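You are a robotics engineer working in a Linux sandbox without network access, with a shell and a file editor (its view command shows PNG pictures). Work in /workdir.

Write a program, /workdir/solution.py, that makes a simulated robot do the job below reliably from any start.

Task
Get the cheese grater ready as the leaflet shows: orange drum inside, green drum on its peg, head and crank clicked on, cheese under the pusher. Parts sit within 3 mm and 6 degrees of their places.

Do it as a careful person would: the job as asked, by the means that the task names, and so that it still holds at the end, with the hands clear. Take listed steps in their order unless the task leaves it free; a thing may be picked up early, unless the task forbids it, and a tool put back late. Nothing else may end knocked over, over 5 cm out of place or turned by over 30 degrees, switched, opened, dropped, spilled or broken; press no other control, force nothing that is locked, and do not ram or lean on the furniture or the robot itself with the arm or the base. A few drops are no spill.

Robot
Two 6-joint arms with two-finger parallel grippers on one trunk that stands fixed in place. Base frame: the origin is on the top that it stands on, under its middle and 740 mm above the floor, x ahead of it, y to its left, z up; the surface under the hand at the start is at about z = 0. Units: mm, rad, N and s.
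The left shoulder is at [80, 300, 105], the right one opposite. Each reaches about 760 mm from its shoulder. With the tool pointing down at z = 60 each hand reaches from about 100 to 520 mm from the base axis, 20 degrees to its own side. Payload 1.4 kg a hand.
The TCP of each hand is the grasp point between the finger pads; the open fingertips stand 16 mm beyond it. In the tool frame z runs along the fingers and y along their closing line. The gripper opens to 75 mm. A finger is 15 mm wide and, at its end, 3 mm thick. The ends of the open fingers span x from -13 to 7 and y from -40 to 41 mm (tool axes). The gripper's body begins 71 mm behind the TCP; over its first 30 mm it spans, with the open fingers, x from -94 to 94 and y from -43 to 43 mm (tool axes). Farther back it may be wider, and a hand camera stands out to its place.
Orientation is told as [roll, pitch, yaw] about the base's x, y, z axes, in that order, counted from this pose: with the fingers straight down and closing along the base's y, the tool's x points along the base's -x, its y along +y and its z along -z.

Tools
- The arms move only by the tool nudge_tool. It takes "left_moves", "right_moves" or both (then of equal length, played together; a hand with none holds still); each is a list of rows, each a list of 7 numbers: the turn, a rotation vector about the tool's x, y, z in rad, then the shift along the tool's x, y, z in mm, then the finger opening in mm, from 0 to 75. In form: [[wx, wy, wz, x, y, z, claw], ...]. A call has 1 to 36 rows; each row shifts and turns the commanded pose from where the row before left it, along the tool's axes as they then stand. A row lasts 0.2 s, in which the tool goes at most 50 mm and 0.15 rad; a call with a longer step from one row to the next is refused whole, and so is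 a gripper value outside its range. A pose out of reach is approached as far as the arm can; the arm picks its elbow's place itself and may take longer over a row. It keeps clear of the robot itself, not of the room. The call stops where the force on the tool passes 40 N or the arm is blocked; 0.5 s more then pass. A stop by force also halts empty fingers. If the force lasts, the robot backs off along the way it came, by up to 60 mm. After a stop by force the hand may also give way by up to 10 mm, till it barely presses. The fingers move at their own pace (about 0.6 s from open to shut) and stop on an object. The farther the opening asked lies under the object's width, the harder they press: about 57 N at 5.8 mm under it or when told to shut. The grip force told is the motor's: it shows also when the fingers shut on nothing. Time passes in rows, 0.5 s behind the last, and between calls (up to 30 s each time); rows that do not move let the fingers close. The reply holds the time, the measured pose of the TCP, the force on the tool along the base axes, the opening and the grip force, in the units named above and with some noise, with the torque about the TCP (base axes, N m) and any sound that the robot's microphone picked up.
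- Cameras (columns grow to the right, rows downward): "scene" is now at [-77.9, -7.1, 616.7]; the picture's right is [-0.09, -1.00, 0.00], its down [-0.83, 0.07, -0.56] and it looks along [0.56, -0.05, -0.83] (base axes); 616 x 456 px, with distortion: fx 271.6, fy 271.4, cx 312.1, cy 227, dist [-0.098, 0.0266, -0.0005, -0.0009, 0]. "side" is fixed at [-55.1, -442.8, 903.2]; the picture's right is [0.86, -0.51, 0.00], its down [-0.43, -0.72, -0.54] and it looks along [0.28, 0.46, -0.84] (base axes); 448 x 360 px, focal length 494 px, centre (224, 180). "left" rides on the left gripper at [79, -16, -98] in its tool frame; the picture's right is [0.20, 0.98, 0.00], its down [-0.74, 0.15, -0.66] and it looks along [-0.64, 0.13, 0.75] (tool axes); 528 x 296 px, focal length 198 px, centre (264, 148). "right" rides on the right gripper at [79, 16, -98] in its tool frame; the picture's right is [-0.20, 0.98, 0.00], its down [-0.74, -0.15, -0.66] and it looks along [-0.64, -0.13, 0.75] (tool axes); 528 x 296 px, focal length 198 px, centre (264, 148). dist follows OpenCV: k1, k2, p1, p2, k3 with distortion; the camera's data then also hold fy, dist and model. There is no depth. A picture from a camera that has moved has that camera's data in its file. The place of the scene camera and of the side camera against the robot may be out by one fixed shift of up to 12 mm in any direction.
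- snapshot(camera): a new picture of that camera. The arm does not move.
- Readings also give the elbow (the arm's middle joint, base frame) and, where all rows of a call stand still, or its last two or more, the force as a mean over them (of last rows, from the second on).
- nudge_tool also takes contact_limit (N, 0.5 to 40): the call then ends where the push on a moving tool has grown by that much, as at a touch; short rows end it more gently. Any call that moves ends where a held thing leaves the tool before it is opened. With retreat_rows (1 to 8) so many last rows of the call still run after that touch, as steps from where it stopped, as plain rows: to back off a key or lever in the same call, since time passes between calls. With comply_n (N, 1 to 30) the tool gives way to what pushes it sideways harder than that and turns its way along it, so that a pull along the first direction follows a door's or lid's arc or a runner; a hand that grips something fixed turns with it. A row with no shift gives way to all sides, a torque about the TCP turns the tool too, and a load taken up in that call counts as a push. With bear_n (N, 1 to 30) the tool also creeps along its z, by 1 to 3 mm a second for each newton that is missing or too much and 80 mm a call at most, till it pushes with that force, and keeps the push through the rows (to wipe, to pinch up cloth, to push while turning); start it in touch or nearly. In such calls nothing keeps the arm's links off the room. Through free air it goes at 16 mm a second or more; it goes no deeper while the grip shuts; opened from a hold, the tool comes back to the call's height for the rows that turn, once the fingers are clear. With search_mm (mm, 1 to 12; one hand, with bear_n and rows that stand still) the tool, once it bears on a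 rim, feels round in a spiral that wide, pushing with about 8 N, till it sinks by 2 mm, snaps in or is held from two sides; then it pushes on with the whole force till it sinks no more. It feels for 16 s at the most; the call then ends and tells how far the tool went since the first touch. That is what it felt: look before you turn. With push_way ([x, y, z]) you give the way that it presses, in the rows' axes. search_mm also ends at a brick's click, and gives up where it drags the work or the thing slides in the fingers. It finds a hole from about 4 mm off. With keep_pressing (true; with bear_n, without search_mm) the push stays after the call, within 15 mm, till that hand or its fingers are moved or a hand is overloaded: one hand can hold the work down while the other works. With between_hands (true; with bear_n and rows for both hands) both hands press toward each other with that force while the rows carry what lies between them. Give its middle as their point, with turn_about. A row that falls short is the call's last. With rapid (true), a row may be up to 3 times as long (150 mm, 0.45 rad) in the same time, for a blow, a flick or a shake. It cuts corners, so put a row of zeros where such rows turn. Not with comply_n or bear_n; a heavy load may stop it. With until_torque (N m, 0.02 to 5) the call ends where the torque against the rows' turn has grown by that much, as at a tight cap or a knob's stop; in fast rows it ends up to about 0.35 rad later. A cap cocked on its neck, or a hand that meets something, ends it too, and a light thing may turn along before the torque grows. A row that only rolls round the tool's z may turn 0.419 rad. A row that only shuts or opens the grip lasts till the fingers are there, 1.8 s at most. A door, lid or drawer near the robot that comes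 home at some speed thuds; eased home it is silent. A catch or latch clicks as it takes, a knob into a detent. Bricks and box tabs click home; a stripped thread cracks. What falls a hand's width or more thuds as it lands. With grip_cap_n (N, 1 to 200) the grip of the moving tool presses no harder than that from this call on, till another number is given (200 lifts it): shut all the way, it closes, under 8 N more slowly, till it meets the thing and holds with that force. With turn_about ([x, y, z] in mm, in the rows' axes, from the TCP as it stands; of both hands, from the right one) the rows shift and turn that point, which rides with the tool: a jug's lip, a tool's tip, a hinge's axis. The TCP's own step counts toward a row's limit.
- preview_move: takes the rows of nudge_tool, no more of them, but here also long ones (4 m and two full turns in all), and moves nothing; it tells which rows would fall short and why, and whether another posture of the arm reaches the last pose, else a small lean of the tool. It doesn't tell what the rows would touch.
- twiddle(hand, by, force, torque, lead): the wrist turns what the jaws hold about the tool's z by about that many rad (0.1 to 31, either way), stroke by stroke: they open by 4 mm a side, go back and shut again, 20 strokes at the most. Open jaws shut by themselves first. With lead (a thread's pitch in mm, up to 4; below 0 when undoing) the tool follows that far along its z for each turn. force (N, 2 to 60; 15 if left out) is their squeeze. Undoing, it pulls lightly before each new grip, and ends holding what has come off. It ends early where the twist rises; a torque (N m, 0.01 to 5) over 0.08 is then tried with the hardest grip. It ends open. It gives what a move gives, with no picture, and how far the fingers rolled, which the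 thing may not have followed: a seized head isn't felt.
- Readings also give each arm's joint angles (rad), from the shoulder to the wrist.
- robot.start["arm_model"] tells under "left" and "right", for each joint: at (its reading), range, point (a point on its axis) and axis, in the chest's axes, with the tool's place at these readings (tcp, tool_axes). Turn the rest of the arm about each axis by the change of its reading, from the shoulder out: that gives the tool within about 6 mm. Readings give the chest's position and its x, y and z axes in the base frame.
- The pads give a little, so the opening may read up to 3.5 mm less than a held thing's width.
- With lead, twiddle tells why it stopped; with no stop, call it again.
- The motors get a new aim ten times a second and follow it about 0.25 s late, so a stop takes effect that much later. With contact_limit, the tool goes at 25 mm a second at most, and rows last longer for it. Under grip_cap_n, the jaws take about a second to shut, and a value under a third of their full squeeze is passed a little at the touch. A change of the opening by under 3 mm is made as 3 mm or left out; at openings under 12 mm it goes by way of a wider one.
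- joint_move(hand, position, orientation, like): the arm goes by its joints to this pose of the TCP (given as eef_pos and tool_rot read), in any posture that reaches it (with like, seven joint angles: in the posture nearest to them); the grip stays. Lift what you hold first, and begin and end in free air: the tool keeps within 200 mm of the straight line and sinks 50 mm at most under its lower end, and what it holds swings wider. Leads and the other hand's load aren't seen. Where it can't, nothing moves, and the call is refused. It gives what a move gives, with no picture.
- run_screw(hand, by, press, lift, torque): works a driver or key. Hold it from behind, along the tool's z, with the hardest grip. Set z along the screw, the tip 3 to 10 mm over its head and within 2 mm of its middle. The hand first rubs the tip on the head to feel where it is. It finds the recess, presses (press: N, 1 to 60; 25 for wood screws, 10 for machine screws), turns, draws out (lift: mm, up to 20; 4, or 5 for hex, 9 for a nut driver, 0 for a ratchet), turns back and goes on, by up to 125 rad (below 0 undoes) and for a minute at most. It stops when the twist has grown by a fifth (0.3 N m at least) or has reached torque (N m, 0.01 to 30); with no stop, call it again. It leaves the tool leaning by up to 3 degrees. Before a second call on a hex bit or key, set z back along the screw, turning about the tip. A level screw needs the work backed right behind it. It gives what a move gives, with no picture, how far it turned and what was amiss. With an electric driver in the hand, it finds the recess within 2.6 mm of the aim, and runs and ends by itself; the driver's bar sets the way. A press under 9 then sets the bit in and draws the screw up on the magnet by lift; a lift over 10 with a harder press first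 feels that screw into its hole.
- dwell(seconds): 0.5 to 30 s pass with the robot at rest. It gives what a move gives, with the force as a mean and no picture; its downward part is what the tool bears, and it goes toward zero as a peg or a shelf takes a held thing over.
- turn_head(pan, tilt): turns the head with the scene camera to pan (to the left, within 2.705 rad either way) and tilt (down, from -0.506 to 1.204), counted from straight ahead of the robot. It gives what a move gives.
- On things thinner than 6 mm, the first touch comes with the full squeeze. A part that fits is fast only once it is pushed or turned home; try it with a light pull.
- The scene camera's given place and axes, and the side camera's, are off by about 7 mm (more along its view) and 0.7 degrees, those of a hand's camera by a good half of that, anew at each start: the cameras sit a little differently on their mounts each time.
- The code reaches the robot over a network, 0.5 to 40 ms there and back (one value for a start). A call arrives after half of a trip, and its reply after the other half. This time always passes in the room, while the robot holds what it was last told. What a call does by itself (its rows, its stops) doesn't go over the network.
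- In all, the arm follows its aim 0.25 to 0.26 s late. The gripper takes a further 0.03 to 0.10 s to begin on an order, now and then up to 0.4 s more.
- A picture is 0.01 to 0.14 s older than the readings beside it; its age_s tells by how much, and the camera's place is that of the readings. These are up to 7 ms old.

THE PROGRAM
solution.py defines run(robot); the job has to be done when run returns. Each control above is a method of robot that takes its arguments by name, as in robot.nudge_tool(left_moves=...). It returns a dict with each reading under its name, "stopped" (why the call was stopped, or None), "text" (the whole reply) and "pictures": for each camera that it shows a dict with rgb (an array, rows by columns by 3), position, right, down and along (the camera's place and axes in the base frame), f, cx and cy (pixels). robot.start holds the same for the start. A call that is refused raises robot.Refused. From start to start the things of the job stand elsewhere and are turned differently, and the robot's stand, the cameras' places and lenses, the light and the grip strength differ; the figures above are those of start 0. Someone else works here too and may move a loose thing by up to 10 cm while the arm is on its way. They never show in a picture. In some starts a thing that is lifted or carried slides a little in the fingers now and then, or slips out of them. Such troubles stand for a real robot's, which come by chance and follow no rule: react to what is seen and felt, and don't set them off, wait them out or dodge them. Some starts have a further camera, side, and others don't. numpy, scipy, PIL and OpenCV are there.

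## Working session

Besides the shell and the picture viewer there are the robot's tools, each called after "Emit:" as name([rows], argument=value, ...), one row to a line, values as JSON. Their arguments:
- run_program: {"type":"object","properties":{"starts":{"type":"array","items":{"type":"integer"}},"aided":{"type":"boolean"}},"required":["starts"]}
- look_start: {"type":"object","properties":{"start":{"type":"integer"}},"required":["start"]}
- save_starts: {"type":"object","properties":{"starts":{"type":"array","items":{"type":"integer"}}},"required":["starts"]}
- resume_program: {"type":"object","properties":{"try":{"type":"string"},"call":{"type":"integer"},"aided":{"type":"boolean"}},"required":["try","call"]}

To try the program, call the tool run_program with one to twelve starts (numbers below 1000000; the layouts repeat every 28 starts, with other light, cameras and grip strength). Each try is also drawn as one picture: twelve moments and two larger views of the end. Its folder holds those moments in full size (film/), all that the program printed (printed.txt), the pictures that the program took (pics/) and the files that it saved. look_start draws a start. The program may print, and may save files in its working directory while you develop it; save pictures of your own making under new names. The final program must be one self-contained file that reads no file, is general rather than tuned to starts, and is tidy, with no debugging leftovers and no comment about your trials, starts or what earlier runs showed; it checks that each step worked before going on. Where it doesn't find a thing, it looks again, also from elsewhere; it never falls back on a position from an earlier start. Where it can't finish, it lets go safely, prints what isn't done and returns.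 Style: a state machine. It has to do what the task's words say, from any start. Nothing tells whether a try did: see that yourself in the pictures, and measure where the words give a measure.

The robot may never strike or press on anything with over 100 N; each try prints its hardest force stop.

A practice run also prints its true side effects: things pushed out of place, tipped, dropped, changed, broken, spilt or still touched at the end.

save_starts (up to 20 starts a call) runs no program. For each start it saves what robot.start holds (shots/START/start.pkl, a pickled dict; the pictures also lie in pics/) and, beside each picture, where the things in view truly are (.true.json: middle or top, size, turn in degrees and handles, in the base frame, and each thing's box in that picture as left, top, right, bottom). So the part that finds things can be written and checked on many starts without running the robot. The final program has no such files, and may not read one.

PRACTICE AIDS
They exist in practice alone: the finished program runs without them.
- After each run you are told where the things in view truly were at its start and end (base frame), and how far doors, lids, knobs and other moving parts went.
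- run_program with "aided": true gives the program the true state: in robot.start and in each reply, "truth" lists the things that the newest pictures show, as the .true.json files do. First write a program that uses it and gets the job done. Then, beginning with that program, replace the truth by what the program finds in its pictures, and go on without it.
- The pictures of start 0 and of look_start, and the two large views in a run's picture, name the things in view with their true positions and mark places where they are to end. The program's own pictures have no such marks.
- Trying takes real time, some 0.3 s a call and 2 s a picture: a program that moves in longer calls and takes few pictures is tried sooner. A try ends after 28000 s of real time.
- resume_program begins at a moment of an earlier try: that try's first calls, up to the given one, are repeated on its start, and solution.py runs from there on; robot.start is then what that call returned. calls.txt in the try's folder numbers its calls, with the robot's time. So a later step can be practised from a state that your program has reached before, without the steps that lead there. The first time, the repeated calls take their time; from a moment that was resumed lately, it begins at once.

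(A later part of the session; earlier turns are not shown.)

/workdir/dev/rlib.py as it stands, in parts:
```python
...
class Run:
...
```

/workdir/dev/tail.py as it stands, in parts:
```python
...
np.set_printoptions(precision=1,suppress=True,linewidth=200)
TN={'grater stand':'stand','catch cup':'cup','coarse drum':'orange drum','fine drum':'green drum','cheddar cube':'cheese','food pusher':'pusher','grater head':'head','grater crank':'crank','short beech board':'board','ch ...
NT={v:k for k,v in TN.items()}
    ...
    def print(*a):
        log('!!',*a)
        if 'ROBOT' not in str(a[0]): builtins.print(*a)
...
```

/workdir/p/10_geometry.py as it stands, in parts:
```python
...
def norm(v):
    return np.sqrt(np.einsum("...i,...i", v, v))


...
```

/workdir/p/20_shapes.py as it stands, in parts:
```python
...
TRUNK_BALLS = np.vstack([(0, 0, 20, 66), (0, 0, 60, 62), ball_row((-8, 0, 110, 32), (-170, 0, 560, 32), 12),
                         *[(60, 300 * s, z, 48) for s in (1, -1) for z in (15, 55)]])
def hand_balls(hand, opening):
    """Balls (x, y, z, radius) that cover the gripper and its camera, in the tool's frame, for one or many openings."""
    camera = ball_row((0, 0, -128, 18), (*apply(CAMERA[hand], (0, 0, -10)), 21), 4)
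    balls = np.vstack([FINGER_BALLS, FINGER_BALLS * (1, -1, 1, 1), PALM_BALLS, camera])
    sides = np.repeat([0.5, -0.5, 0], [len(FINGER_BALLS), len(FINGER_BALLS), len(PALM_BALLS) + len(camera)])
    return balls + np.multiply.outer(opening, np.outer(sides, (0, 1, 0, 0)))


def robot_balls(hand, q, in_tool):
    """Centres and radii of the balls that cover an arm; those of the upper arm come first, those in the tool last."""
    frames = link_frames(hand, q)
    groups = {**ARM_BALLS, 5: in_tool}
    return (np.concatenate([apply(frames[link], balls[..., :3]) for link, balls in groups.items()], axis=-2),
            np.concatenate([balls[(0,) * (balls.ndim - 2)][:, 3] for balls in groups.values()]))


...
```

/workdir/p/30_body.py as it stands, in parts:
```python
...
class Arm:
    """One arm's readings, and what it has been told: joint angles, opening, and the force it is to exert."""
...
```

View /workdir/dev/v.png

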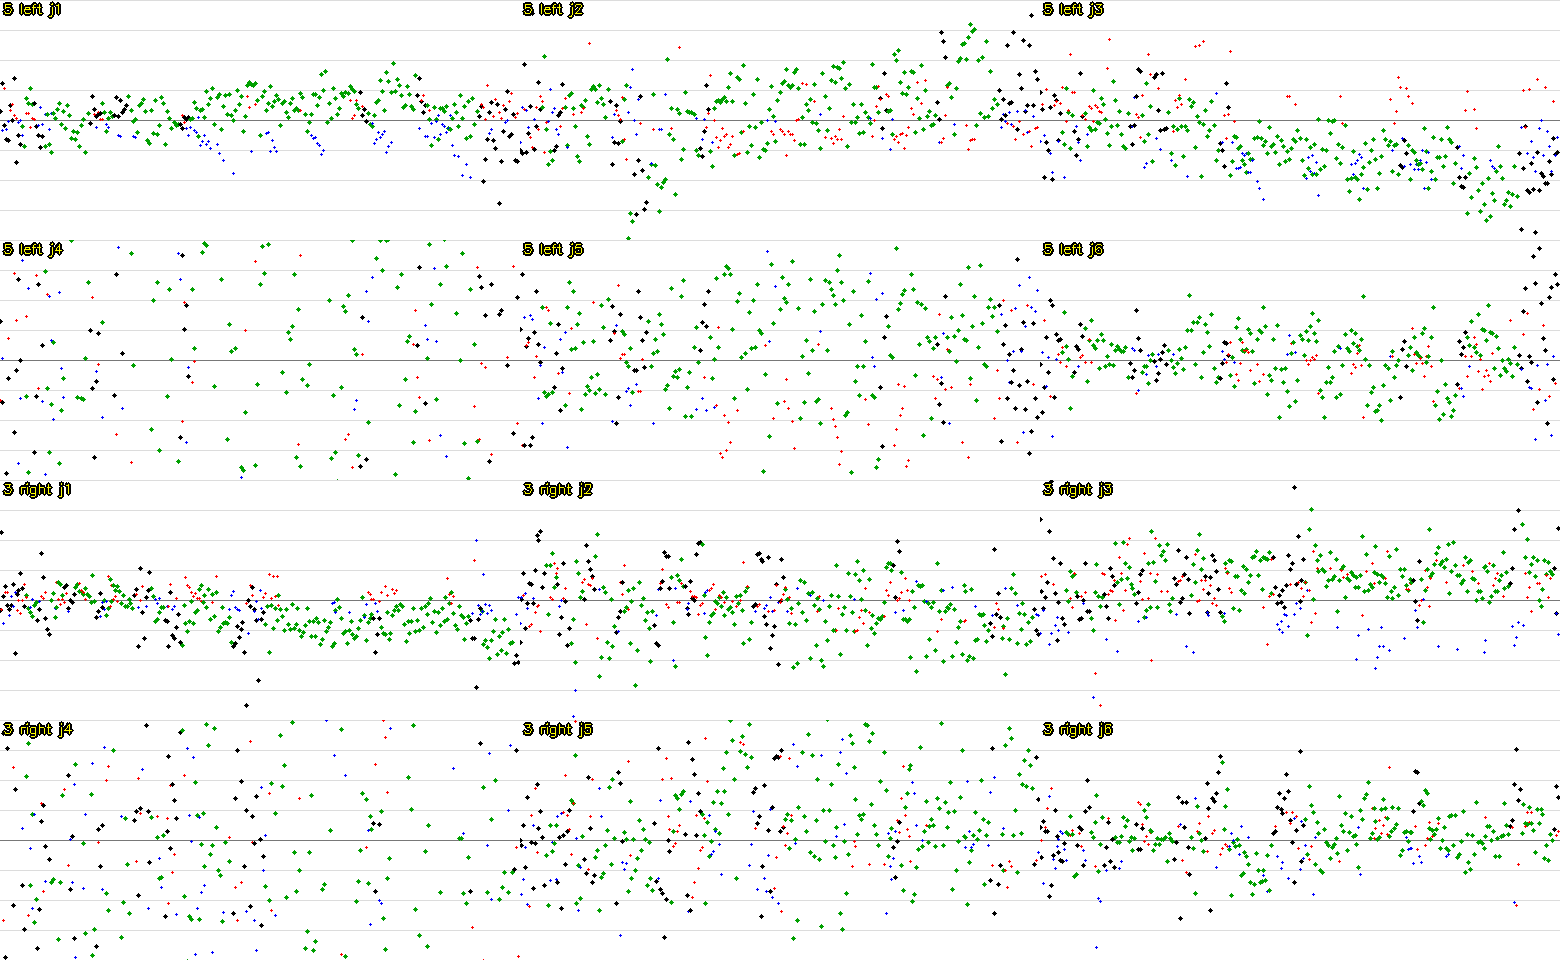

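```bash
cd /workdir/dev; cat > t10.py <<'E'
from rlib import *
for st in (5,7):
  R=Run(20,st)
  for i,(n,kw,r) in enumerate(R.log):
    for k in r:
        if 'out of reach' in k:
            h=k.split()[0]; a=Arm(h,r); c,rad=robot_balls(h,a.q,hand_balls(h,a.width)); tool=15
            own=np.c_[c[:9],rad[:9]]; d=norm(c[:,None]-own[:,:3])-rad[:,None]-own[:,3]; d[:12]=999; d[12:15,6:]=999; j=np.unravel_index(d.argmin(),d.shape)
            d2=norm(c[:,None]-TRUNK_BALLS[:,:3])-rad[:,None]-TRUNK_BALLS[:,3]; d2[:5]=999; j2=np.unravel_index(d2.argmin(),d2.shape)
            print(st,i,h,r[k][10:60],a.q,'own',round(d.min()),j[0]-len(c),j[1],'trunk',round(d2.min()),j2[0]-len(c),j2[1],c[j[0]].round())
E
python3 t10.py | awk 'NR%3==1' | head -12; cd ..; f() { grep -v ' ft \|END' | sed 's/ dyaw.*tilt/ tilt/; s/orange drum/od/; s/aside//; s/ LOW.*//' | cut -c1-200; }; grep -B9  "set_aside: a pose" runs/020_start7/trace.txt | f;  grep -B12  "missed the crank" runs/020_start7/trace.txt | f; grep -A200 "TAKE.*pusher" runs/020_start3/trace.txt | grep -v "] head" | f | head -30;  tail -7 runs/020_start3/trace.txt
```

```text
5 640 right  5: the arm would meet the robot's body; short by  [ 1.23 -0.41  2.57  1.09 -0.4   1.29] own 22 -11 0 trunk 45 -53 17 [ 118. -209.  112.]
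5 646 right  1: the arm would meet the robot's body; short by  [ 1.22 -0.41  2.58  1.08 -0.4   1.3 ] own 22 -11 0 trunk 45 -53 17 [ 119. -209.  111.]
5 691 right  1: the arm would meet the robot's body; short by  [ 1.36 -0.32  2.55  1.17 -0.57  1.11] own 22 -11 0 trunk 47 -48 17 [ 113. -205.  116.]
5 698 right  1: the arm would meet the robot's body; short by  [ 1.29 -0.27  2.62  1.1  -0.64  1.19] own 17 -11 0 trunk 37 -14 17 [ 124. -221.   99.]
5 736 right  1: the arm would meet the robot's body; short by  [ 1.35 -0.32  2.54  1.16 -0.58  1.14] own 24 -11 0 trunk 47 -49 17 [ 117. -205.  116.]
5 743 right  1: the arm would meet the robot's body; short by  [ 1.27 -0.24  2.61  1.09 -0.65  1.22] own 20 -11 0 trunk 39 -14 17 [ 128. -219.   99.]
7 439 right  1: the arm would meet the robot's body; short by  [-1.82  0.1   2.2   1.38  0.29 -0.38] own 40 -5 8 trunk 58 -43 17 [  -2. -530.  198.]
  [70] pusher 0.89/139 err(-0.4 3.3 -2.0) tilt 0.3/0
CHOOSE [70] t=163 cpu=41
TAKE [70] t=163 cpu=42 stand right seated=False cost 1.6 w51 at(40.1 -35.3 78.0) z(0.0 0.0 -1.0)->(0.0 0.0 -1.0) (154.8 -133.0 10.7)->(278.0 -26.0 12.0)
  [73] stand 0.92/281 err(0.6 1.9 1.8) tilt 2.0/2
  [75] stand 0.90/319 err(0.6 1.9 1.9) tilt 1.9/2
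  [76] claw right 0 -> 51.3 force 51.0
  [78] stand 0.90/342 err(-0.2 1.7 2.1) tilt 15.3/16
SET_ASIDE [78] t=178 cpu=43
  [80] stand 0.88/341 err(-0.0 1.5 2.2) tilt 8.5/9
!! set_: a pose is out of the right arm's reach
  [432] od 0.86/226 (-0.1 0.0 -0.4) out 2.2 ang 0.7 TRUE(0.8 2.4 -0.7) err(0.2 2.5 1.4) tilt 91.2/91
CHOOSE [432] t=793 cpu=104
TAKE [432] t=793 cpu=104 crank right seated=True cost 5.5 w26 at(-4.6 -2.6 18.8) z(0.4 0.4 -0.8)->(0.5 0.7 -0.5) (130.3 -394.0 13.3)->(225.6 -100.5 156.6)
  [436] crank 0.85/105 err(0.1 1.2 1.5) tilt 0.4/0
!!   [437] ROBOT None ["right hand out of reach, approached as far as the arm can: row 2 (row 2: the arm would meet the robot's body; short by 7.0 mm and 0.0 rad)"]
  [438] crank 0.86/107 err(-0.0 1.2 1.5) tilt 0.6/0
!!   [439] ROBOT None ["right hand out of reach, approached as far as the arm can: row 1 (row 1: the arm would meet the robot's body; short by 23.0 mm and 0.017 rad)"]
  [440] crank 0.87/107 err(-0.1 1.2 1.6) tilt 0.9/0
!!   [441] ROBOT None ["right hand out of reach, approached as far as the arm can: row 4 (row 4: the arm would meet the robot's body; short by 12.0 mm and 0.017 rad)"]
  [442] crank 0.91/138 err(-0.1 1.2 1.9) tilt 0.9/0
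!!   [443] ROBOT None ["right hand out of reach, approached as far as the arm can: row 1 (row 1: the arm would meet the robot's body; short by 24.0 mm and 0.035 rad)"]
  [444] claw right 0 -> 0.0 force 28.2
!! take: the fingers missed the crank
TAKE [736] t=1202 cpu=135 pusher right seated=True cost 0.9 w46 at(3.5 0.0 61.0) z(0.9 -0.0 -0.5)->(0.3 0.8 -0.5) (434.6 167.1 11.0)->(283.4 -32.3 220.9)
  [739] pusher 0.80/109 err(7.3 9.3 -0.4) tilt 1.4/0
  [741] pusher 0.58/209 err(9.3 8.1 1.4) tilt 1.5/0
  [743] pusher 0.45/184 err(9.3 8.0 1.5) tilt 1.8/0
  [745] pusher 0.51/187 err(9.4 8.1 1.4) tilt 1.6/0
  [746] claw right 0 -> 45.0 force 57.7
  [748] pusher 0.55/188 err(8.5 8.6 0.8) tilt 1.2/1
FIT [748] t=1222 cpu=136
  [752] pusher 0.65/258 (0.6 -3.5 -0.1) out 47.8 ang 5.1 TRUE(-2.4 -5.0 47.1) err(9.0 7.6 1.3) tilt 1.4/1
    line up
  [755] pusher 0.60/276 (-0.9 1.1 0.0) out 30.5 ang 0.5 TRUE(-2.4 0.0 30.1) err(8.3 7.6 1.2) tilt 0.6/1
  [758] pusher 0.59/281 (-2.1 -1.8 -0.0) out 28.1 ang 0.2 TRUE(-3.4 -3.0 28.1) err(7.9 7.9 1.0) tilt 1.0/1
  [761] pusher 0.64/280 (0.5 -1.5 -0.0) out 24.2 ang 0.1 TRUE(-0.4 -3.0 24.1) err(7.5 8.2 1.1) tilt 1.0/1
  [764] pusher 0.65/280 (0.9 -1.3 -0.0) out 24.3 ang 0.2 TRUE(-0.4 -3.0 24.1) err(8.1 8.5 1.3) tilt 1.0/2
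  [767] pusher 0.64/279 (0.9 -1.4 -0.0) out 24.4 ang 0.2 TRUE(-0.4 -2.0 24.1) err(8.2 7.5 1.4) tilt 0.9/2
  [770] pusher 0.55/227 (0.0 -1.2 -0.0) out 14.4 ang 0.5 TRUE(-1.4 -3.0 14.1) err(8.0 8.5 1.4) tilt 1.5/2
  [774] pusher 0.54/225 (-0.2 -1.6 -0.0) out 14.4 ang 0.7 TRUE(-2.4 -2.0 14.1) err(7.9 7.7 1.4) tilt 1.7/3
  [778] pusher 0.55/224 (-0.1 -1.6 -0.0) out 13.1 ang 0.9 TRUE(-1.4 -2.0 13.1) err(7.4 7.4 1.1) tilt 1.7/3
  [781] pusher 0.51/215 (0.0 -1.3 -0.0) out 4.8 ang 0.8 TRUE(-1.4 -2.0 5.1) err(7.7 7.8 0.8) tilt 1.5/3
  [784] pusher 0.51/218 (0.4 -1.4 -0.0) out 2.9 ang 0.5 TRUE(-1.4 -2.0 3.1) err(8.1 7.9 1.0) tilt 1.1/2
RELEASE [785] t=1267 cpu=142
  [787] claw right 68 -> 68.1 force 0.0
  [790] pusher 0.56/169 (1.0 -0.3 0.0) out -0.9 ang 1.0 TRUE(-0.4 0.0 -1.9) err(7.6 7.5 2.2) tilt 1.0/1
CHOOSE [790] t=1272 cpu=142
FINISH [790] t=1272 cpu=142
REPORT [792] t=1279 cpu=142
!! The grater is ready.
  END cup  aside(1.3 -1.0 0.0) out -0.6 ang 0.6 TRUE(0.7 -0.4 0.0) err(8.9 7.3 0.4) dyaw 0.0 tilt 0.3/0
  END green drum  aside(-0.8 -0.0 0.0) out -0.5 ang 0.1 TRUE(-1.0 0.0 0.5) err(7.5 7.2 0.4) dyaw 0.0 tilt 0.2/0
  END head  aside(0.6 -0.4 0.0) out -0.2 ang 1.9 TRUE(0.2 -1.6 0.1) err(7.2 8.7 1.3) dyaw -0.3 tilt 1.0/1
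  END orange drum  aside(-1.9 0.4 0.2) out 1.6 ang 0.8 TRUE(-0.2 2.4 -1.7) err(6.2 8.3 2.8) dyaw 0.0 tilt 90.3/91
  END crank  aside(0.9 -0.2 -1.1) out -0.0 ang 0.9 TRUE(0.1 1.7 -2.1) err(7.5 7.4 1.4) dyaw 7.5 tilt 90.5/91
  END cheese  aside(-2.2 -0.0 -0.0) out 2.5 ang 0.8 TRUE(-2.4 -3.0 -1.9) err(6.9 10.9 5.6) dyaw 27.5 tilt 1.7/91
  END pusher  aside(1.0 -0.3 0.0) out -0.9 ang 1.0 TRUE(-0.4 0.0 -1.9) err(7.6 7.5 2.2) dyaw -1.5 tilt 1.0/1
```

```bash
cd /workdir; wc -l p/*; cat p/00_head* p/10_geometry* p/20_shapes*
```

```text
   20 p/00_head.py
  176 p/10_geometry.py
  345 p/20_shapes.py
  118 p/30_body.py
  100 p/40_pictures.py
  247 p/45_world.py
  132 p/50_finding.py
  120 p/60_space.py
  229 p/65_plans.py
  264 p/70_skills.py
  142 p/80_job.py
    2 p/90_run.py
 1895 total
"""Sets up the rotary cheese grater with two arms.

The parts' shapes are fitted to the camera pictures, together with the arms' own errors. A planner picks hands, grips and
paths, and a state machine works through the leaflet's steps, looking at the result of each before it goes on.
Units are mm, rad and N; a pose is a 4 x 4 matrix.
"""

import math
from collections import namedtuple
from contextlib import suppress
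from copy import copy, deepcopy
from functools import lru_cache
from itertools import islice

import cv2
import numpy as np
from scipy import ndimage
from scipy.sparse.csgraph import dijkstra
from scipy.spatial.transform import Rotation

# ---------------------------------------------------------------- geometry

X, Y, Z = np.eye(3)
SAME = np.eye(4)
DEG = math.pi / 180


def norm(v):
    return np.sqrt(np.einsum("...i,...i", v, v))


def cross(a, b):
    a, b = np.asarray(a), np.asarray(b)
    return a.take((1, 2, 0), -1) * b.take((2, 0, 1), -1) - a.take((2, 0, 1), -1) * b.take((1, 2, 0), -1)


def unit(v):
    v = np.asarray(v, float)
    return v / (norm(v)[..., None] + 1e-12)


def shift(*offset):
    offset = np.asarray(offset if len(offset) == 3 else offset[0], float)
    T = np.tile(SAME, offset.shape[:-1] + (1, 1))
    T[..., :3, 3] = offset
    return T


def turn(axis, angle):
    """Turn (or array of turns) about the x, y or z axis."""
    i = ("xyz".index(axis) + 1) % 3
    j = (i + 1) % 3
    T = np.tile(SAME, np.shape(angle) + (1, 1))
    T[..., i, i] = T[..., j, j] = np.cos(angle)
    T[..., j, i] = np.sin(angle)
    T[..., i, j] = -T[..., j, i]
    return T


def all_round(n):
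    return turn("z", np.arange(n) * 2 * math.pi / n)


def inv(T):
    return np.linalg.inv(T)


def apply(T, points):
    """Points (3 or n x 3) taken through a pose or through each of an array of poses."""
    points = np.asarray(points, float)
    if points.ndim == 1:
        return T[..., :3, :3] @ points + T[..., :3, 3]
    return points @ np.swapaxes(T[..., :3, :3], -1, -2) + T[..., None, :3, 3]


def from_step(step):
    """Pose of a rotation vector and a shift."""
    T = shift(step[3:])
    T[:3, :3] = cv2.Rodrigues(np.array(step[:3], float))[0]
    return T


def to_step(T):
    return np.concatenate([Rotation.from_matrix(T[..., :3, :3]).as_rotvec(), T[..., :3, 3]], axis=-1)


def aligning(a, b):
    """The least turn that takes direction a to direction b."""
    return from_step([*(unit(cross(a, b)) * angle_between(a, b)), 0, 0, 0])


def angle_between(a, b):
    return np.arctan2(norm(cross(a, b)), np.sum(np.multiply(a, b), axis=-1))


def about(point, T):
    return shift(point) @ T @ shift(-np.asarray(point))


def twists(T):
    """Rows: how space moves (spin, speed at the origin) for unit turns about and shifts along the axes of T."""
    rows = np.zeros((6, 6))
    rows[:3, :3] = rows[3:, 3:] = T[:3, :3].T
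    rows[:3, 3:] = cross(T[:3, 3], T[:3, :3].T)
    return rows


def spread(angle, distance):
    return np.repeat([angle, distance], 3).astype(float)


def heading(T):
    return math.atan2(T[1, 0], T[0, 0])


def wrap(angle):
    return (angle + math.pi) % (2 * math.pi) - math.pi


def grid(*axes):
    return np.stack(np.meshgrid(*axes, indexing="ij"), axis=-1).reshape(-1, len(axes)).astype(float)


# ---------------------------------------------------------------- arm kinematics

HANDS = ("left", "right")
OTHER = {"left": "right", "right": "left"}
SIDE = {"left": 1.0, "right": -1.0}
BASE = {hand: shift(60, 300 * side, 0) for hand, side in SIDE.items()}
TOOL_DOWN = turn("y", math.pi)
SHOULDER, UPPER_ARM, FOREARM, WRIST_LINK, WRIST_TO_TCP = (20, 0, 105), 264, (245, 0, 60), 74, (44, 0, 166.3)
JOINT_AXES = (2, 1, 1, 1, 0, 2)
JOINT_LOW = np.array([-2.583, -1.535, 0.42, -1.535, -1.44, -2.059])
JOINT_HIGH = np.array([2.583, 2.059, 3.054, 1.535, 1.44, 2.059])


def joints_from_reading(hand, angles):
    s = SIDE[hand]
    return np.array([-s * angles[0], angles[1], angles[3], angles[4], s * (angles[5] - math.pi / 2), s * angles[6]])


def link_frames(hand, q):
    """Frames of turret, upper arm, forearm, wrist link, wrist housing and tool."""
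    turret = BASE[hand] @ turn("z", q[..., 0])
    upper = turret @ shift(SHOULDER) @ turn("y", q[..., 1])
    fore = upper @ shift(0, 0, UPPER_ARM) @ turn("y", q[..., 2] - math.pi / 2)
    link = fore @ shift(FOREARM) @ turn("y", q[..., 3] - math.pi / 2)
    housing = link @ shift(0, 0, -WRIST_LINK) @ turn("x", q[..., 4])
    tool = housing @ turn("z", q[..., 5]) @ (TOOL_DOWN @ shift(WRIST_TO_TCP))
    return turret, upper, fore, link, housing, tool


def forward(hand, q):
    return link_frames(hand, q)[-1]


def joint_twists(hand, q):
    frames = link_frames(hand, q)
    return np.array([twists(frames[min(j, 4)])[axis] for j, axis in enumerate(JOINT_AXES)])


def joint_torques(hand, q, force, point):
    """What a force at a point does at each joint, in N m."""
    return joint_twists(hand, q) @ np.r_[cross(point, force), force] / 1000


def joint_room(q):
    return np.minimum(q - JOINT_LOW, JOINT_HIGH - q).min(axis=-1)


def inverse(hand, T):
    """Joint angles for tool poses; joint_room of them is negative where a pose is out of reach."""
    wrist = apply(T, -np.array(WRIST_TO_TCP)) - BASE[hand][:3, 3]
    yaw = np.arctan2(wrist[..., 1], wrist[..., 0])
    M = turn("z", -yaw) @ T @ TOOL_DOWN
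    pitch, roll = np.arctan2(M[..., 0, 2], M[..., 2, 2]), np.arctan2(M[..., 1, 0], M[..., 1, 1])
    lean = np.arcsin(np.clip(-M[..., 1, 2], -1, 1))
    out = np.hypot(wrist[..., 0], wrist[..., 1]) - SHOULDER[0] + WRIST_LINK * np.sin(pitch)
    up = wrist[..., 2] - SHOULDER[2] + WRIST_LINK * np.cos(pitch)
    fore = norm(FOREARM)
    bend = np.arccos(np.clip((out ** 2 + up ** 2 - UPPER_ARM ** 2 - fore ** 2) / (2 * UPPER_ARM * fore), -1, 1))
    shoulder = np.arctan2(out, up) - np.arctan2(fore * np.sin(bend), UPPER_ARM + fore * np.cos(bend))
    elbow = bend + math.atan2(FOREARM[2], FOREARM[0])
    return np.stack([yaw, shoulder, elbow, wrap(pitch + math.pi - shoulder - elbow), lean, roll], axis=-1)


def own_weight_torques(hand, q):
    masses = ((1, 1.2, (0, 0, 130)), (2, 1.0, (120, 0, 50)), (3, 0.45, (0, 0, -50)), (4, 0.4, (0, 0, 0)),
              (5, 0.7, (-35, 0, -95)))
    frames, axes, total = link_frames(hand, q), joint_twists(hand, q), np.zeros(6)
    for link, kg, centre in masses:
        weight = -9.81 * kg * Z
        total[:link + 1] += axes[:link + 1] @ np.r_[cross(apply(frames[link], centre), weight), weight] / 1000
    return total


# ---------------------------------------------------------------- shapes

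RED, GREEN, ORANGE, YELLOW, WHITE, GREY, WOOD, BEECH, PAPER, BLACK = range(10)


def circle(radius, z, n=32):
    return apply(all_round(n), (radius, 0, z))


def rectangle(length, width, z, corner=0.0):
    arc = np.linspace(0, 1, 6 if corner else 1)
    return np.array([(sx * (length / 2 - corner) + corner * math.cos(a), sy * (width / 2 - corner) + corner * math.sin(a), z)
                     for k, (sx, sy) in enumerate(((1, 1), (-1, 1), (-1, -1), (1, -1))) for a in (k + arc) * math.pi / 2])


def lathe(profile, colour, T=SAME, n=32):
    return [apply(T, circle(r, z, n)) for r, z in profile], colour


def stack(profile, colour, T=SAME, corner=0.0):
    return [apply(T, rectangle(a, b, z, corner)) for a, b, z in profile], colour


class Mesh:
    """Solids, each lofted through a list of rings, with the edges that can show in a picture."""

    def __init__(self, *lofts):
        vertices, faces, colours = [], [], []
        for rings, colour in lofts:
            n, first, looped = len(rings[0]), len(vertices), np.allclose(rings[0], rings[-1])
            bands = colour if isinstance(colour, list) else [colour] * (len(rings) - 1)
            count = len(rings) - looped
            vertices += list(np.concatenate(rings[:count]))
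            for k, band in enumerate(bands):
                low, high = first + k * n, first + (k + 1) % count * n
                for i in range(n):
                    j = (i + 1) % n
                    faces += [(low + i, low + j, high + j), (low + i, high + j, high + i)]
                    colours += [band, band]
            last = len(vertices) - n
            for i in range(1, 1 if looped else n - 1):
                faces += [(first, first + i + 1, first + i), (last, last + i, last + i + 1)]
                colours += [bands[0], bands[-1]]
        self.vertices, self.faces, self.colours = np.array(vertices), np.array(faces), np.array(colours)
        self.corners = self.vertices[self.faces]
        spans = cross(self.corners[:, 1] - self.corners[:, 0], self.corners[:, 2] - self.corners[:, 0])
        self.areas, self.normals = norm(spans) / 2, unit(spans)
        self.offsets = (self.normals * self.corners[:, 0]).sum(1)
        owner = {(f[i], f[(i + 1) % 3]): k for k, f in enumerate(faces) for i in range(3)}
        edges = np.array([(a, b, k, owner[b, a]) for (a, b), k in owner.items() if a < b])
        bend = (self.normals[edges[:, 2]] * self.normals[edges[:, 3]]).sum(1)
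        painted = self.colours[edges[:, 2]] != self.colours[edges[:, 3]]
        keep = (bend < 0.999) | painted
        self.edges, self.sharp = edges[keep], ((bend < 0.5) | painted)[keep]
        self.half = np.ptp(self.vertices, axis=0) / 2
        self.centre = self.vertices.min(0) + self.half
        self.radius = norm(self.vertices - self.centre).max()

    def facing(self, eye):
        return self.normals @ eye > self.offsets

    def edge_samples(self, eye, spacing):
        """Points along the outlines and creases seen from eye, their directions and faces, and which are outline."""
        front = self.facing(eye)
        f0, f1 = front[self.edges[:, 2]], front[self.edges[:, 3]]
        use = (f0 != f1) | (f0 & self.sharp)
        edges = np.where(f0[use, None], self.edges[use], self.edges[use][:, [1, 0, 3, 2]])
        a, b = self.vertices[edges[:, 0]], self.vertices[edges[:, 1]]
        arcs = angle_between(a - eye, b - eye) + 1e-9
        ends = np.cumsum(arcs)
        marks = np.arange(spacing / 2, arcs.sum() - 1e-6, spacing)
        k = np.searchsorted(ends, marks)
        points = b[k] + (a - b)[k] * ((ends[k] - marks) / arcs[k])[:, None]
        return points, unit(b - a)[k], edges[k, 2], (f0 != f1)[use][k]

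    def surface_samples(self, n):
        """Points spread evenly over the surface, and their faces."""
        faces = np.searchsorted(np.cumsum(self.areas), (np.arange(n) + 0.5) / n * self.areas.sum())
        shares = np.random.default_rng(0).dirichlet(np.ones(3), n)
        return (self.corners[faces] * shares[:, :, None]).sum(1), faces

    def hides(self, eye, points):
        """Which points lie behind the mesh as seen from eye."""
        rays, middle = points - eye, self.centre - eye
        near = (norm(cross(unit(rays), middle)) < self.radius) & (norm(rays) > norm(middle) - self.radius)
        if near.any():
            a, b, c = np.swapaxes(self.corners[self.facing(eye)] - eye, 0, 1)
            planes = np.stack([cross(b, c), cross(c, a), cross(a, b)])
            shares = np.float32(planes / ((planes[0] * a).sum(1)[:, None] - 1e-9)) @ np.float32(rays[near].T)
            near[near] = ((shares.min(0) > 0) & (shares.sum(0) > 1 + 1.2 / norm(rays[near]))).any(0)
        return near


class Prism:
    """Obstacle: an upright rounded rectangle that may taper or be hollow."""

    def __init__(self, length, width, low, high, T=SAME, corner=0.0, taper=0.0, wall=0.0):
        self.pose = T @ shift(0, 0, (low + high) / 2)
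        self.half = np.array([length / 2 - corner, width / 2 - corner, (high - low) / 2])
        self.corner, self.taper, self.wall = corner, taper, wall

    def distance(self, T, points):
        x, y, z = apply(inv(T @ self.pose), points).T
        side = self.beyond(abs(x) - self.half[0], abs(y) - self.half[1]) - self.corner
        side -= self.taper * np.clip(z, -self.half[2], self.half[2])
        if self.wall:
            side = abs(side + self.wall / 2) - self.wall / 2
        return self.beyond(side, abs(z) - self.half[2])

    @staticmethod
    def beyond(a, b):
        return np.where((a > 0) & (b > 0), np.sqrt(a * a + b * b), np.maximum(a, b))


def cylinder(radius, low, high, T=SAME, **more):
    return Prism(2 * radius, 2 * radius, low, high, T, radius, **more)


# ---------------------------------------------------------------- the robot's own shape

OPEN = 75.0
CAMERA = {hand: shift(78.66, -16.29 * s, -97.9 - 0.5 * s) @ turn("z", (90 - 11.71 * s) * DEG) @ turn("x", -41.05 * DEG)
          for hand, s in SIDE.items()}
# A finger's sections along the tool's z: z, least x, most x, thickness, set-back of its inner face.
FINGER = np.array([(-73, -90.5, 6, 18.4, 5), (-61, -90.5, 6, 18.4, 5), (-55, -67.8, 6.8, 21.1, 2.8), (-40, -49, 8.2, 15.2, 1.4),
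                   (-20, -33.1, 8, 7.4, 0.6), (0, -14.2, 7.5, 4.4, -0.7), (16, -2.8, 4.7, 3, 0.2)])


@lru_cache(maxsize=64)
def gripper_mesh(opening):
    fingers = [([rectangle(b - a, t, z) + ((a + b) / 2, s * ((opening + t) / 2 + back), 0) for z, a, b, t, back in FINGER], BLACK)
               for s in (1, -1)]
    return Mesh(*fingers, stack([(92, 86, -92), (92, 86, -70)], BLACK, shift(-44, 0, 0)),
                lathe([(33, -195), (33, -92)], BLACK, shift(-44, 0, 0), 12))


def ball_row(a, b, n):
    return np.linspace(a, b, n)


def finger_balls():
    balls = []
    for z, n in ((14, 2), (7, 3), (-1, 3), (-11, 3), (-22, 4), (-35, 4), (-49, 4), (-66, 5)):
        low, high, thick, back = (np.interp(z, FINGER[:, 0], FINGER[:, k]) for k in range(1, 5))
        r = thick / 2
        balls += [(x, back + r, z, r + (14 - z) / 25) for x in np.linspace(low + r, high - r, n)]
    return np.array(balls)


FINGER_BALLS = finger_balls()
PALM_BALLS = np.vstack([np.c_[grid((-78, -44, -10), (-30, 0, 30), (-85,)), np.full(9, 19)],
                        ball_row((-44, 0, -120, 38), (-44, 0, -180, 38), 3)])
ARM_BALLS = {1: np.vstack([(0, 0, 10, 52), ball_row((0, 0, 70, 42), (0, 0, 200, 42), 4), (0, 0, 258, 52)]),
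             2: np.vstack([ball_row((70, 0, 60, 38), (240, 0, 60, 42), 5), (15, 0, 52, 52)]),
             3: np.array([(40, 0, -38, 38), (66, 0, -70, 44)], float)}
TRUNK_BALLS = np.vstack([(0, 0, 20, 66), (0, 0, 60, 62), ball_row((-8, 0, 110, 32), (-170, 0, 560, 32), 12),
                         *[(60, 300 * s, z, 48) for s in (1, -1) for z in (15, 55)]])


def hand_balls(hand, opening):
    """Balls (x, y, z, radius) that cover the gripper and its camera, in the tool's frame, for one or many openings."""
    camera = ball_row((0, 0, -128, 18), (*apply(CAMERA[hand], (0, 0, -10)), 21), 4)
    balls = np.vstack([FINGER_BALLS, FINGER_BALLS * (1, -1, 1, 1), PALM_BALLS, camera])
    sides = np.repeat([0.5, -0.5, 0], [len(FINGER_BALLS), len(FINGER_BALLS), len(PALM_BALLS) + len(camera)])
    return balls + np.multiply.outer(opening, np.outer(sides, (0, 1, 0, 0)))


def robot_balls(hand, q, in_tool):
    """Centres and radii of the balls that cover an arm; those of the upper arm come first, those in the tool last."""
    frames = link_frames(hand, q)
    groups = {**ARM_BALLS, 5: in_tool}
    return (np.concatenate([apply(frames[link], balls[..., :3]) for link, balls in groups.items()], axis=-2),
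            np.concatenate([balls[(0,) * (balls.ndim - 2)][:, 3] for balls in groups.values()]))


# ---------------------------------------------------------------- the grater's parts

Grip = namedtuple("Grip", "pose width opening cost")


def grips(point, closing, width, tilts, way=-Z, pad=6.0, gap=11.0, cost=0.0):
    """Tool poses that pinch a part at a point: coming along `way`, tilted about the closing line, either way round."""
    found = []
    for y in (unit(closing), -unit(closing)):
        T = shift(point)
        T[:3, :3] = np.column_stack([unit(cross(y, way)), y, cross(unit(cross(y, way)), y)])
        found += [Grip(T @ turn("y", tilt * DEG) @ shift(0, 0, -pad), width, min(OPEN, width + 2 * gap),
                       cost + 0.4 * (tilt / 90) ** 2) for tilt in tilts]
    return found


class Shape:
    """A part as cameras and planner know it: its twins (turns that leave it the same), rests and grips."""

    def __init__(self, mesh, prisms, twins=SAME[None], rests=(SAME,), holds=(), weight=0.0, solid=None, squeeze=200):
        self.mesh, self.solid, self.prisms, self.twins, self.weight = mesh, solid or mesh, prisms, twins, weight
        self.squeeze = squeeze
        self.round = len(twins) > 4 and np.allclose(twins[:, 2, 2], 1)
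        self.rests = [self.laid(R) for R in rests]
        self.points = self.spread(np.vstack([mesh.vertices, mesh.surface_samples(300)[0]]), 48)
        self.grips = [grip for grip in holds if self.fits(grip)]

    def laid(self, R):
        """The part turned by R, its middle over the origin and its lowest point on z = 0."""
        return shift(*-apply(R, self.mesh.centre)[:2], -apply(R, self.mesh.vertices)[:, 2].min()) @ R

    def spread(self, points, n):
        chosen, gaps = [], norm(points - self.mesh.centre)
        for _ in range(n):
            chosen.append(points[gaps.argmax()])
            gaps = np.minimum(gaps, norm(points - chosen[-1]))
        return np.array(chosen)

    def fits(self, grip):
        balls = hand_balls("left", grip.opening)
        return (self.distance(SAME, apply(grip.pose, balls[:, :3])) - balls[:, 3]).min() > 3

    def distance(self, T, points):
        return np.min([prism.distance(T, points) for prism in self.prisms], axis=0)

    def twin_near(self, T, other):
        """Of the poses that look the same as T, the one nearest to another pose."""
        if self.round:
            D = inv(T) @ other
            return T @ turn("z", math.atan2(D[1, 0] - D[0, 1], D[0, 0] + D[1, 1]))
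        twins = T @ self.twins
        return twins[(twins[:, :3, :3] * other[:3, :3]).sum((1, 2)).argmax()]

    def mismatch(self, T, other):
        """How far the middle is off and by what angle the part is turned."""
        return (norm(apply(T, self.mesh.centre) - apply(other, self.mesh.centre)),
                norm(to_step(inv(self.twin_near(T, other)) @ other)[:3]))


BOARD_TOP, PLATE_TOP, POST_TOP, HOPPER_TOP = 12.0, 17.5, 85.4, 141.0
POST, PEG, RING = shift(40.1, -35.3, 0), shift(35.2, 53.1, 0), shift(-48.3, -35.4, 0)
HOPPER, BARREL = shift(7.2, 0, 0), shift(0, 0, 59.2) @ turn("y", math.pi / 2)


def stand_shape():
    mesh = Mesh(stack([(200, 180, 0), (200, 180, PLATE_TOP - 2), (196, 176, PLATE_TOP)], RED, corner=25),
                lathe([(29.6, PLATE_TOP + 0.05), (24.1, POST_TOP)], RED, POST),
                stack([(29.5, 17.6, POST_TOP + 0.05), (29.5, 17.6, 108)], WHITE, POST),
                lathe([(22.5, PLATE_TOP + 0.05), (22.5, 32.5), (18.5, 40.5)], WHITE, PEG))
    prisms = [Prism(200, 180, 0, PLATE_TOP + 2, corner=25), cylinder(27.5, 0, POST_TOP, POST, taper=-0.081),
              Prism(30, 18, POST_TOP, 108, POST), cylinder(22.5, 0, 40.5, PEG)]
    holds = [grip for closing in all_round(24)[:12, :3, 0]
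             for grip in grips(apply(POST, (0, 0, 72)), closing, 51, [0], gap=12, cost=4 * norm(cross(closing, unit(POST[:3, 3]))) ** 2)]
    return Shape(mesh, prisms, holds=holds, weight=13.0)


def head_shape():
    def saddle(length, width, z=None, side=1):
        ys = np.linspace(-width / 2, width / 2, 7)
        return np.array([(7.2 + s * length / 2, s * y, 59.2 + side * math.sqrt(31.8 ** 2 - y * y) if z is None else z)
                         for s in (1, -1) for y in ys])

    hopper = [saddle(51.1, 44.9), saddle(51.1, 44.9, HOPPER_TOP), saddle(46.1, 39.9, HOPPER_TOP), saddle(46.1, 39.9)]
    foot = [saddle(44, 33.7, 0), saddle(44, 33.7, side=-1), saddle(31, 19, side=-1), saddle(31, 19, 0)]
    barrel = [(8.3, 43), (8.3, 38), (27.9, 38), (27.9, -40), (30, -43), (32, -43), (32, 43), (8.3, 43)]
    mesh = Mesh((hopper + hopper[:1], RED), (foot + foot[:1], RED), lathe(barrel, RED, BARREL))
    prisms = [Prism(44, 34, 0, 40, HOPPER), cylinder(32, -43, 43, BARREL), Prism(51.1, 44.9, 80, HOPPER_TOP, HOPPER, wall=2.5)]
    tilts = range(-100, 101, 10)
    holds = grips((7.2, 0, 120), Y, 44.9, tilts, pad=2) + grips((7.2, 0, 120), X, 51.1, tilts, pad=2)
    rests = [SAME, turn("y", 90 * DEG), turn("y", -90 * DEG), turn("x", 87 * DEG), turn("x", -87 * DEG), turn("x", math.pi)]
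    return Shape(mesh, prisms, rests=rests, holds=holds, weight=1.5)


def drum_shape(colour):
    profile = [(23.4, 85), (23.4, 15.5), (23.4, 0), (29, 0), (29, 15.5), (27.2, 15.5), (27.2, 90.2), (27.3, 92.6), (7.8, 92.6), (7.8, 105.5)]
    mesh = Mesh(lathe(profile, [GREY] + [colour] * 4 + [GREY] + [colour] * 3),
                lathe([(5.7, 105.55), (5.7, 119.6), (4.3, 121)], WHITE, n=12))
    tilts = range(-100, 101, 10)
    holds = grips((0, 0, 76), Y, 54.4, tilts)[:len(tilts)] + grips((0, 0, 55), Y, 54.4, tilts)[:len(tilts)]
    if colour == ORANGE:
        holds += grips((0, 0, 5), Y, 58, (-65, -58, -52, -45, 45, 52, 58, 65), Z, pad=8, cost=0.3)[:8]
    return Shape(mesh, [cylinder(28.5, 0, 92.6), cylinder(7.8, 92.6, 121)], all_round(24), [SAME, turn("x", 91 * DEG)],
                 holds, weight=0.9)


def cup_shape():
    mesh = Mesh(lathe([(35.8, 0), (44.5, 58), (41.7, 58), (33, 3)], WHITE))
    prisms = [cylinder(40.2, 0, 58, taper=0.15, wall=3), cylinder(36, 0, 3)]
    holds = grips((41.2, 0, 45), (1, 0, -0.15), 4.5, range(-60, 61, 15), gap=13)
    return Shape(mesh, prisms, all_round(24), [SAME, turn("x", 81.4 * DEG), turn("x", math.pi)], holds, weight=0.5,
                 solid=Mesh(lathe([(35.8, 0), (44.5, 58)], WHITE)))


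def pusher_shape():
    mesh = Mesh(stack([(42.8, 37.8, 0), (42.8, 37.8, 54.9), (52, 46, 54.9), (52, 46, 64)], WHITE))
    tilts = range(-100, 101, 10)
    holds = grips((0, 0, 59), Y, 46, tilts, pad=4) + grips((0, 0, 59), X, 52, tilts, pad=4)
    rests = [SAME, turn("x", 85.5 * DEG), turn("y", 85 * DEG), turn("x", math.pi)]
    return Shape(mesh, [Prism(43, 38, 0, 55), Prism(52, 46, 55, 64)], all_round(2), rests, holds, weight=0.5)


def crank_shape():
    knob = shift(65.3, 0, 0)
    mesh = Mesh(lathe([(13, 0), (13, 19.3)], WHITE, n=24), stack([(66, 16.9, 0), (66, 16.9, 6.9)], WHITE, shift(42, 0, 0)),
                lathe([(7.8, 6.95), (10.8, 12), (10.8, 41), (7.8, 46)], RED, knob, 16))
    prisms = [cylinder(13, 0, 19.3), Prism(75, 17, 0, 7, shift(37.5, 0, 0)), cylinder(11, 0, 46, knob)]
    holds = [grip for T in all_round(12)[:6] for grip in grips((0, 0, 11.5), T[:3, 1], 26, range(-48, 49, 12), pad=9)]
    holds += [grip for y in (X, Y) for grip in grips((65.3, 0, 28), y, 21.6, range(-90, 91, 15), pad=9, cost=1.0)]
    return Shape(mesh, prisms, rests=[SAME, turn("x", 90 * DEG), turn("x", -90 * DEG)], holds=holds, weight=0.3)


def cheese_shape():
    twins = np.tile(SAME, (24, 1, 1))
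    twins[:, :3, :3] = Rotation.create_group("O").as_matrix()
    return Shape(Mesh(stack([(36, 36, 0), (36, 36, 36)], YELLOW)), [Prism(36, 36, 0, 36)], about((0, 0, 18), twins),
                 holds=grips((0, 0, 31), Y, 36, range(-60, 61, 10), pad=10)[:13], weight=0.5, squeeze=4)


def leaflet_shape():
    slope = shift(0, -96, 2) @ turn("x", 60 * DEG) @ shift(0, 156, 0)
    return Shape(Mesh(stack([(422, 313, -3), (422, 313, 0)], PAPER, slope)), [Prism(440, 330, -170, 8, slope)],
                 solid=Mesh(stack([(420, 190, 0), (420, 190, 1)], PAPER)))


def board_shape():
    rim = [(680, 240, 6), (720, 280, 6), (720, 280, BOARD_TOP), (680, 240, BOARD_TOP), (680, 240, 6)]
    return Shape(Mesh(stack([(720, 280, 0), (720, 280, BOARD_TOP)], BEECH)), [Prism(720, 280, -20, BOARD_TOP)], all_round(2),
                 solid=Mesh(stack(rim, BEECH)))


SHAPES = {"stand": stand_shape(), "green drum": drum_shape(GREEN), "board": board_shape(), "orange drum": drum_shape(ORANGE),
          "head": head_shape(), "cheese": cheese_shape(), "leaflet": leaflet_shape(), "cup": cup_shape(),
          "crank": crank_shape(), "pusher": pusher_shape()}
SCENERY = ("board", "leaflet")

# Where each part belongs, in the leaflet's order: on which part, its pose there, the way out (in that part's axes), its
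# own point that goes in first, how far it slides in, from how much farther out it comes straight, how far short of its
# place it is let go, the push that seats it, and how well it has to be aimed.
Seat = namedtuple("Seat", "host pose out tip depth lead short push slack")
SEATS = {"cup": Seat("stand", RING @ shift(0, 0, 18), Z, (0, 0, 0), 8, 25, 0, 3, 1.5),
         "green drum": Seat("stand", PEG @ shift(0, 0, 18), Z, (0, 0, 0), 23, 25, 0, 6, 1.5),
         "head": Seat("stand", POST @ shift(0, 0, POST_TOP) @ inv(HOPPER), Z, (7.2, 0, 0), 23, 25, 0, 30, 1.0),
         "orange drum": Seat("head", BARREL @ shift(0, 0, -57), -X, (0, 0, 92.6), 79, 45, 0, 4, 1.5),
         "crank": Seat("head", BARREL @ shift(0, 0, 48.5), X, (0, 0, 0), 16, 25, 0, 28, 1.0),
         "cheese": Seat("head", HOPPER @ shift(0, 0, 86.4), Z, (0, 0, 0), 55, 25, 34, 0, 1.2),
         "pusher": Seat("head", HOPPER @ shift(0, 0, 122.4), Z, (0, 0, 0), 19, 25, 3, 0, 1.0)}
# The parts that click on, each with the part that has to be held against the push.
CLICK_ON = {"head": None, "crank": "orange drum"}
```

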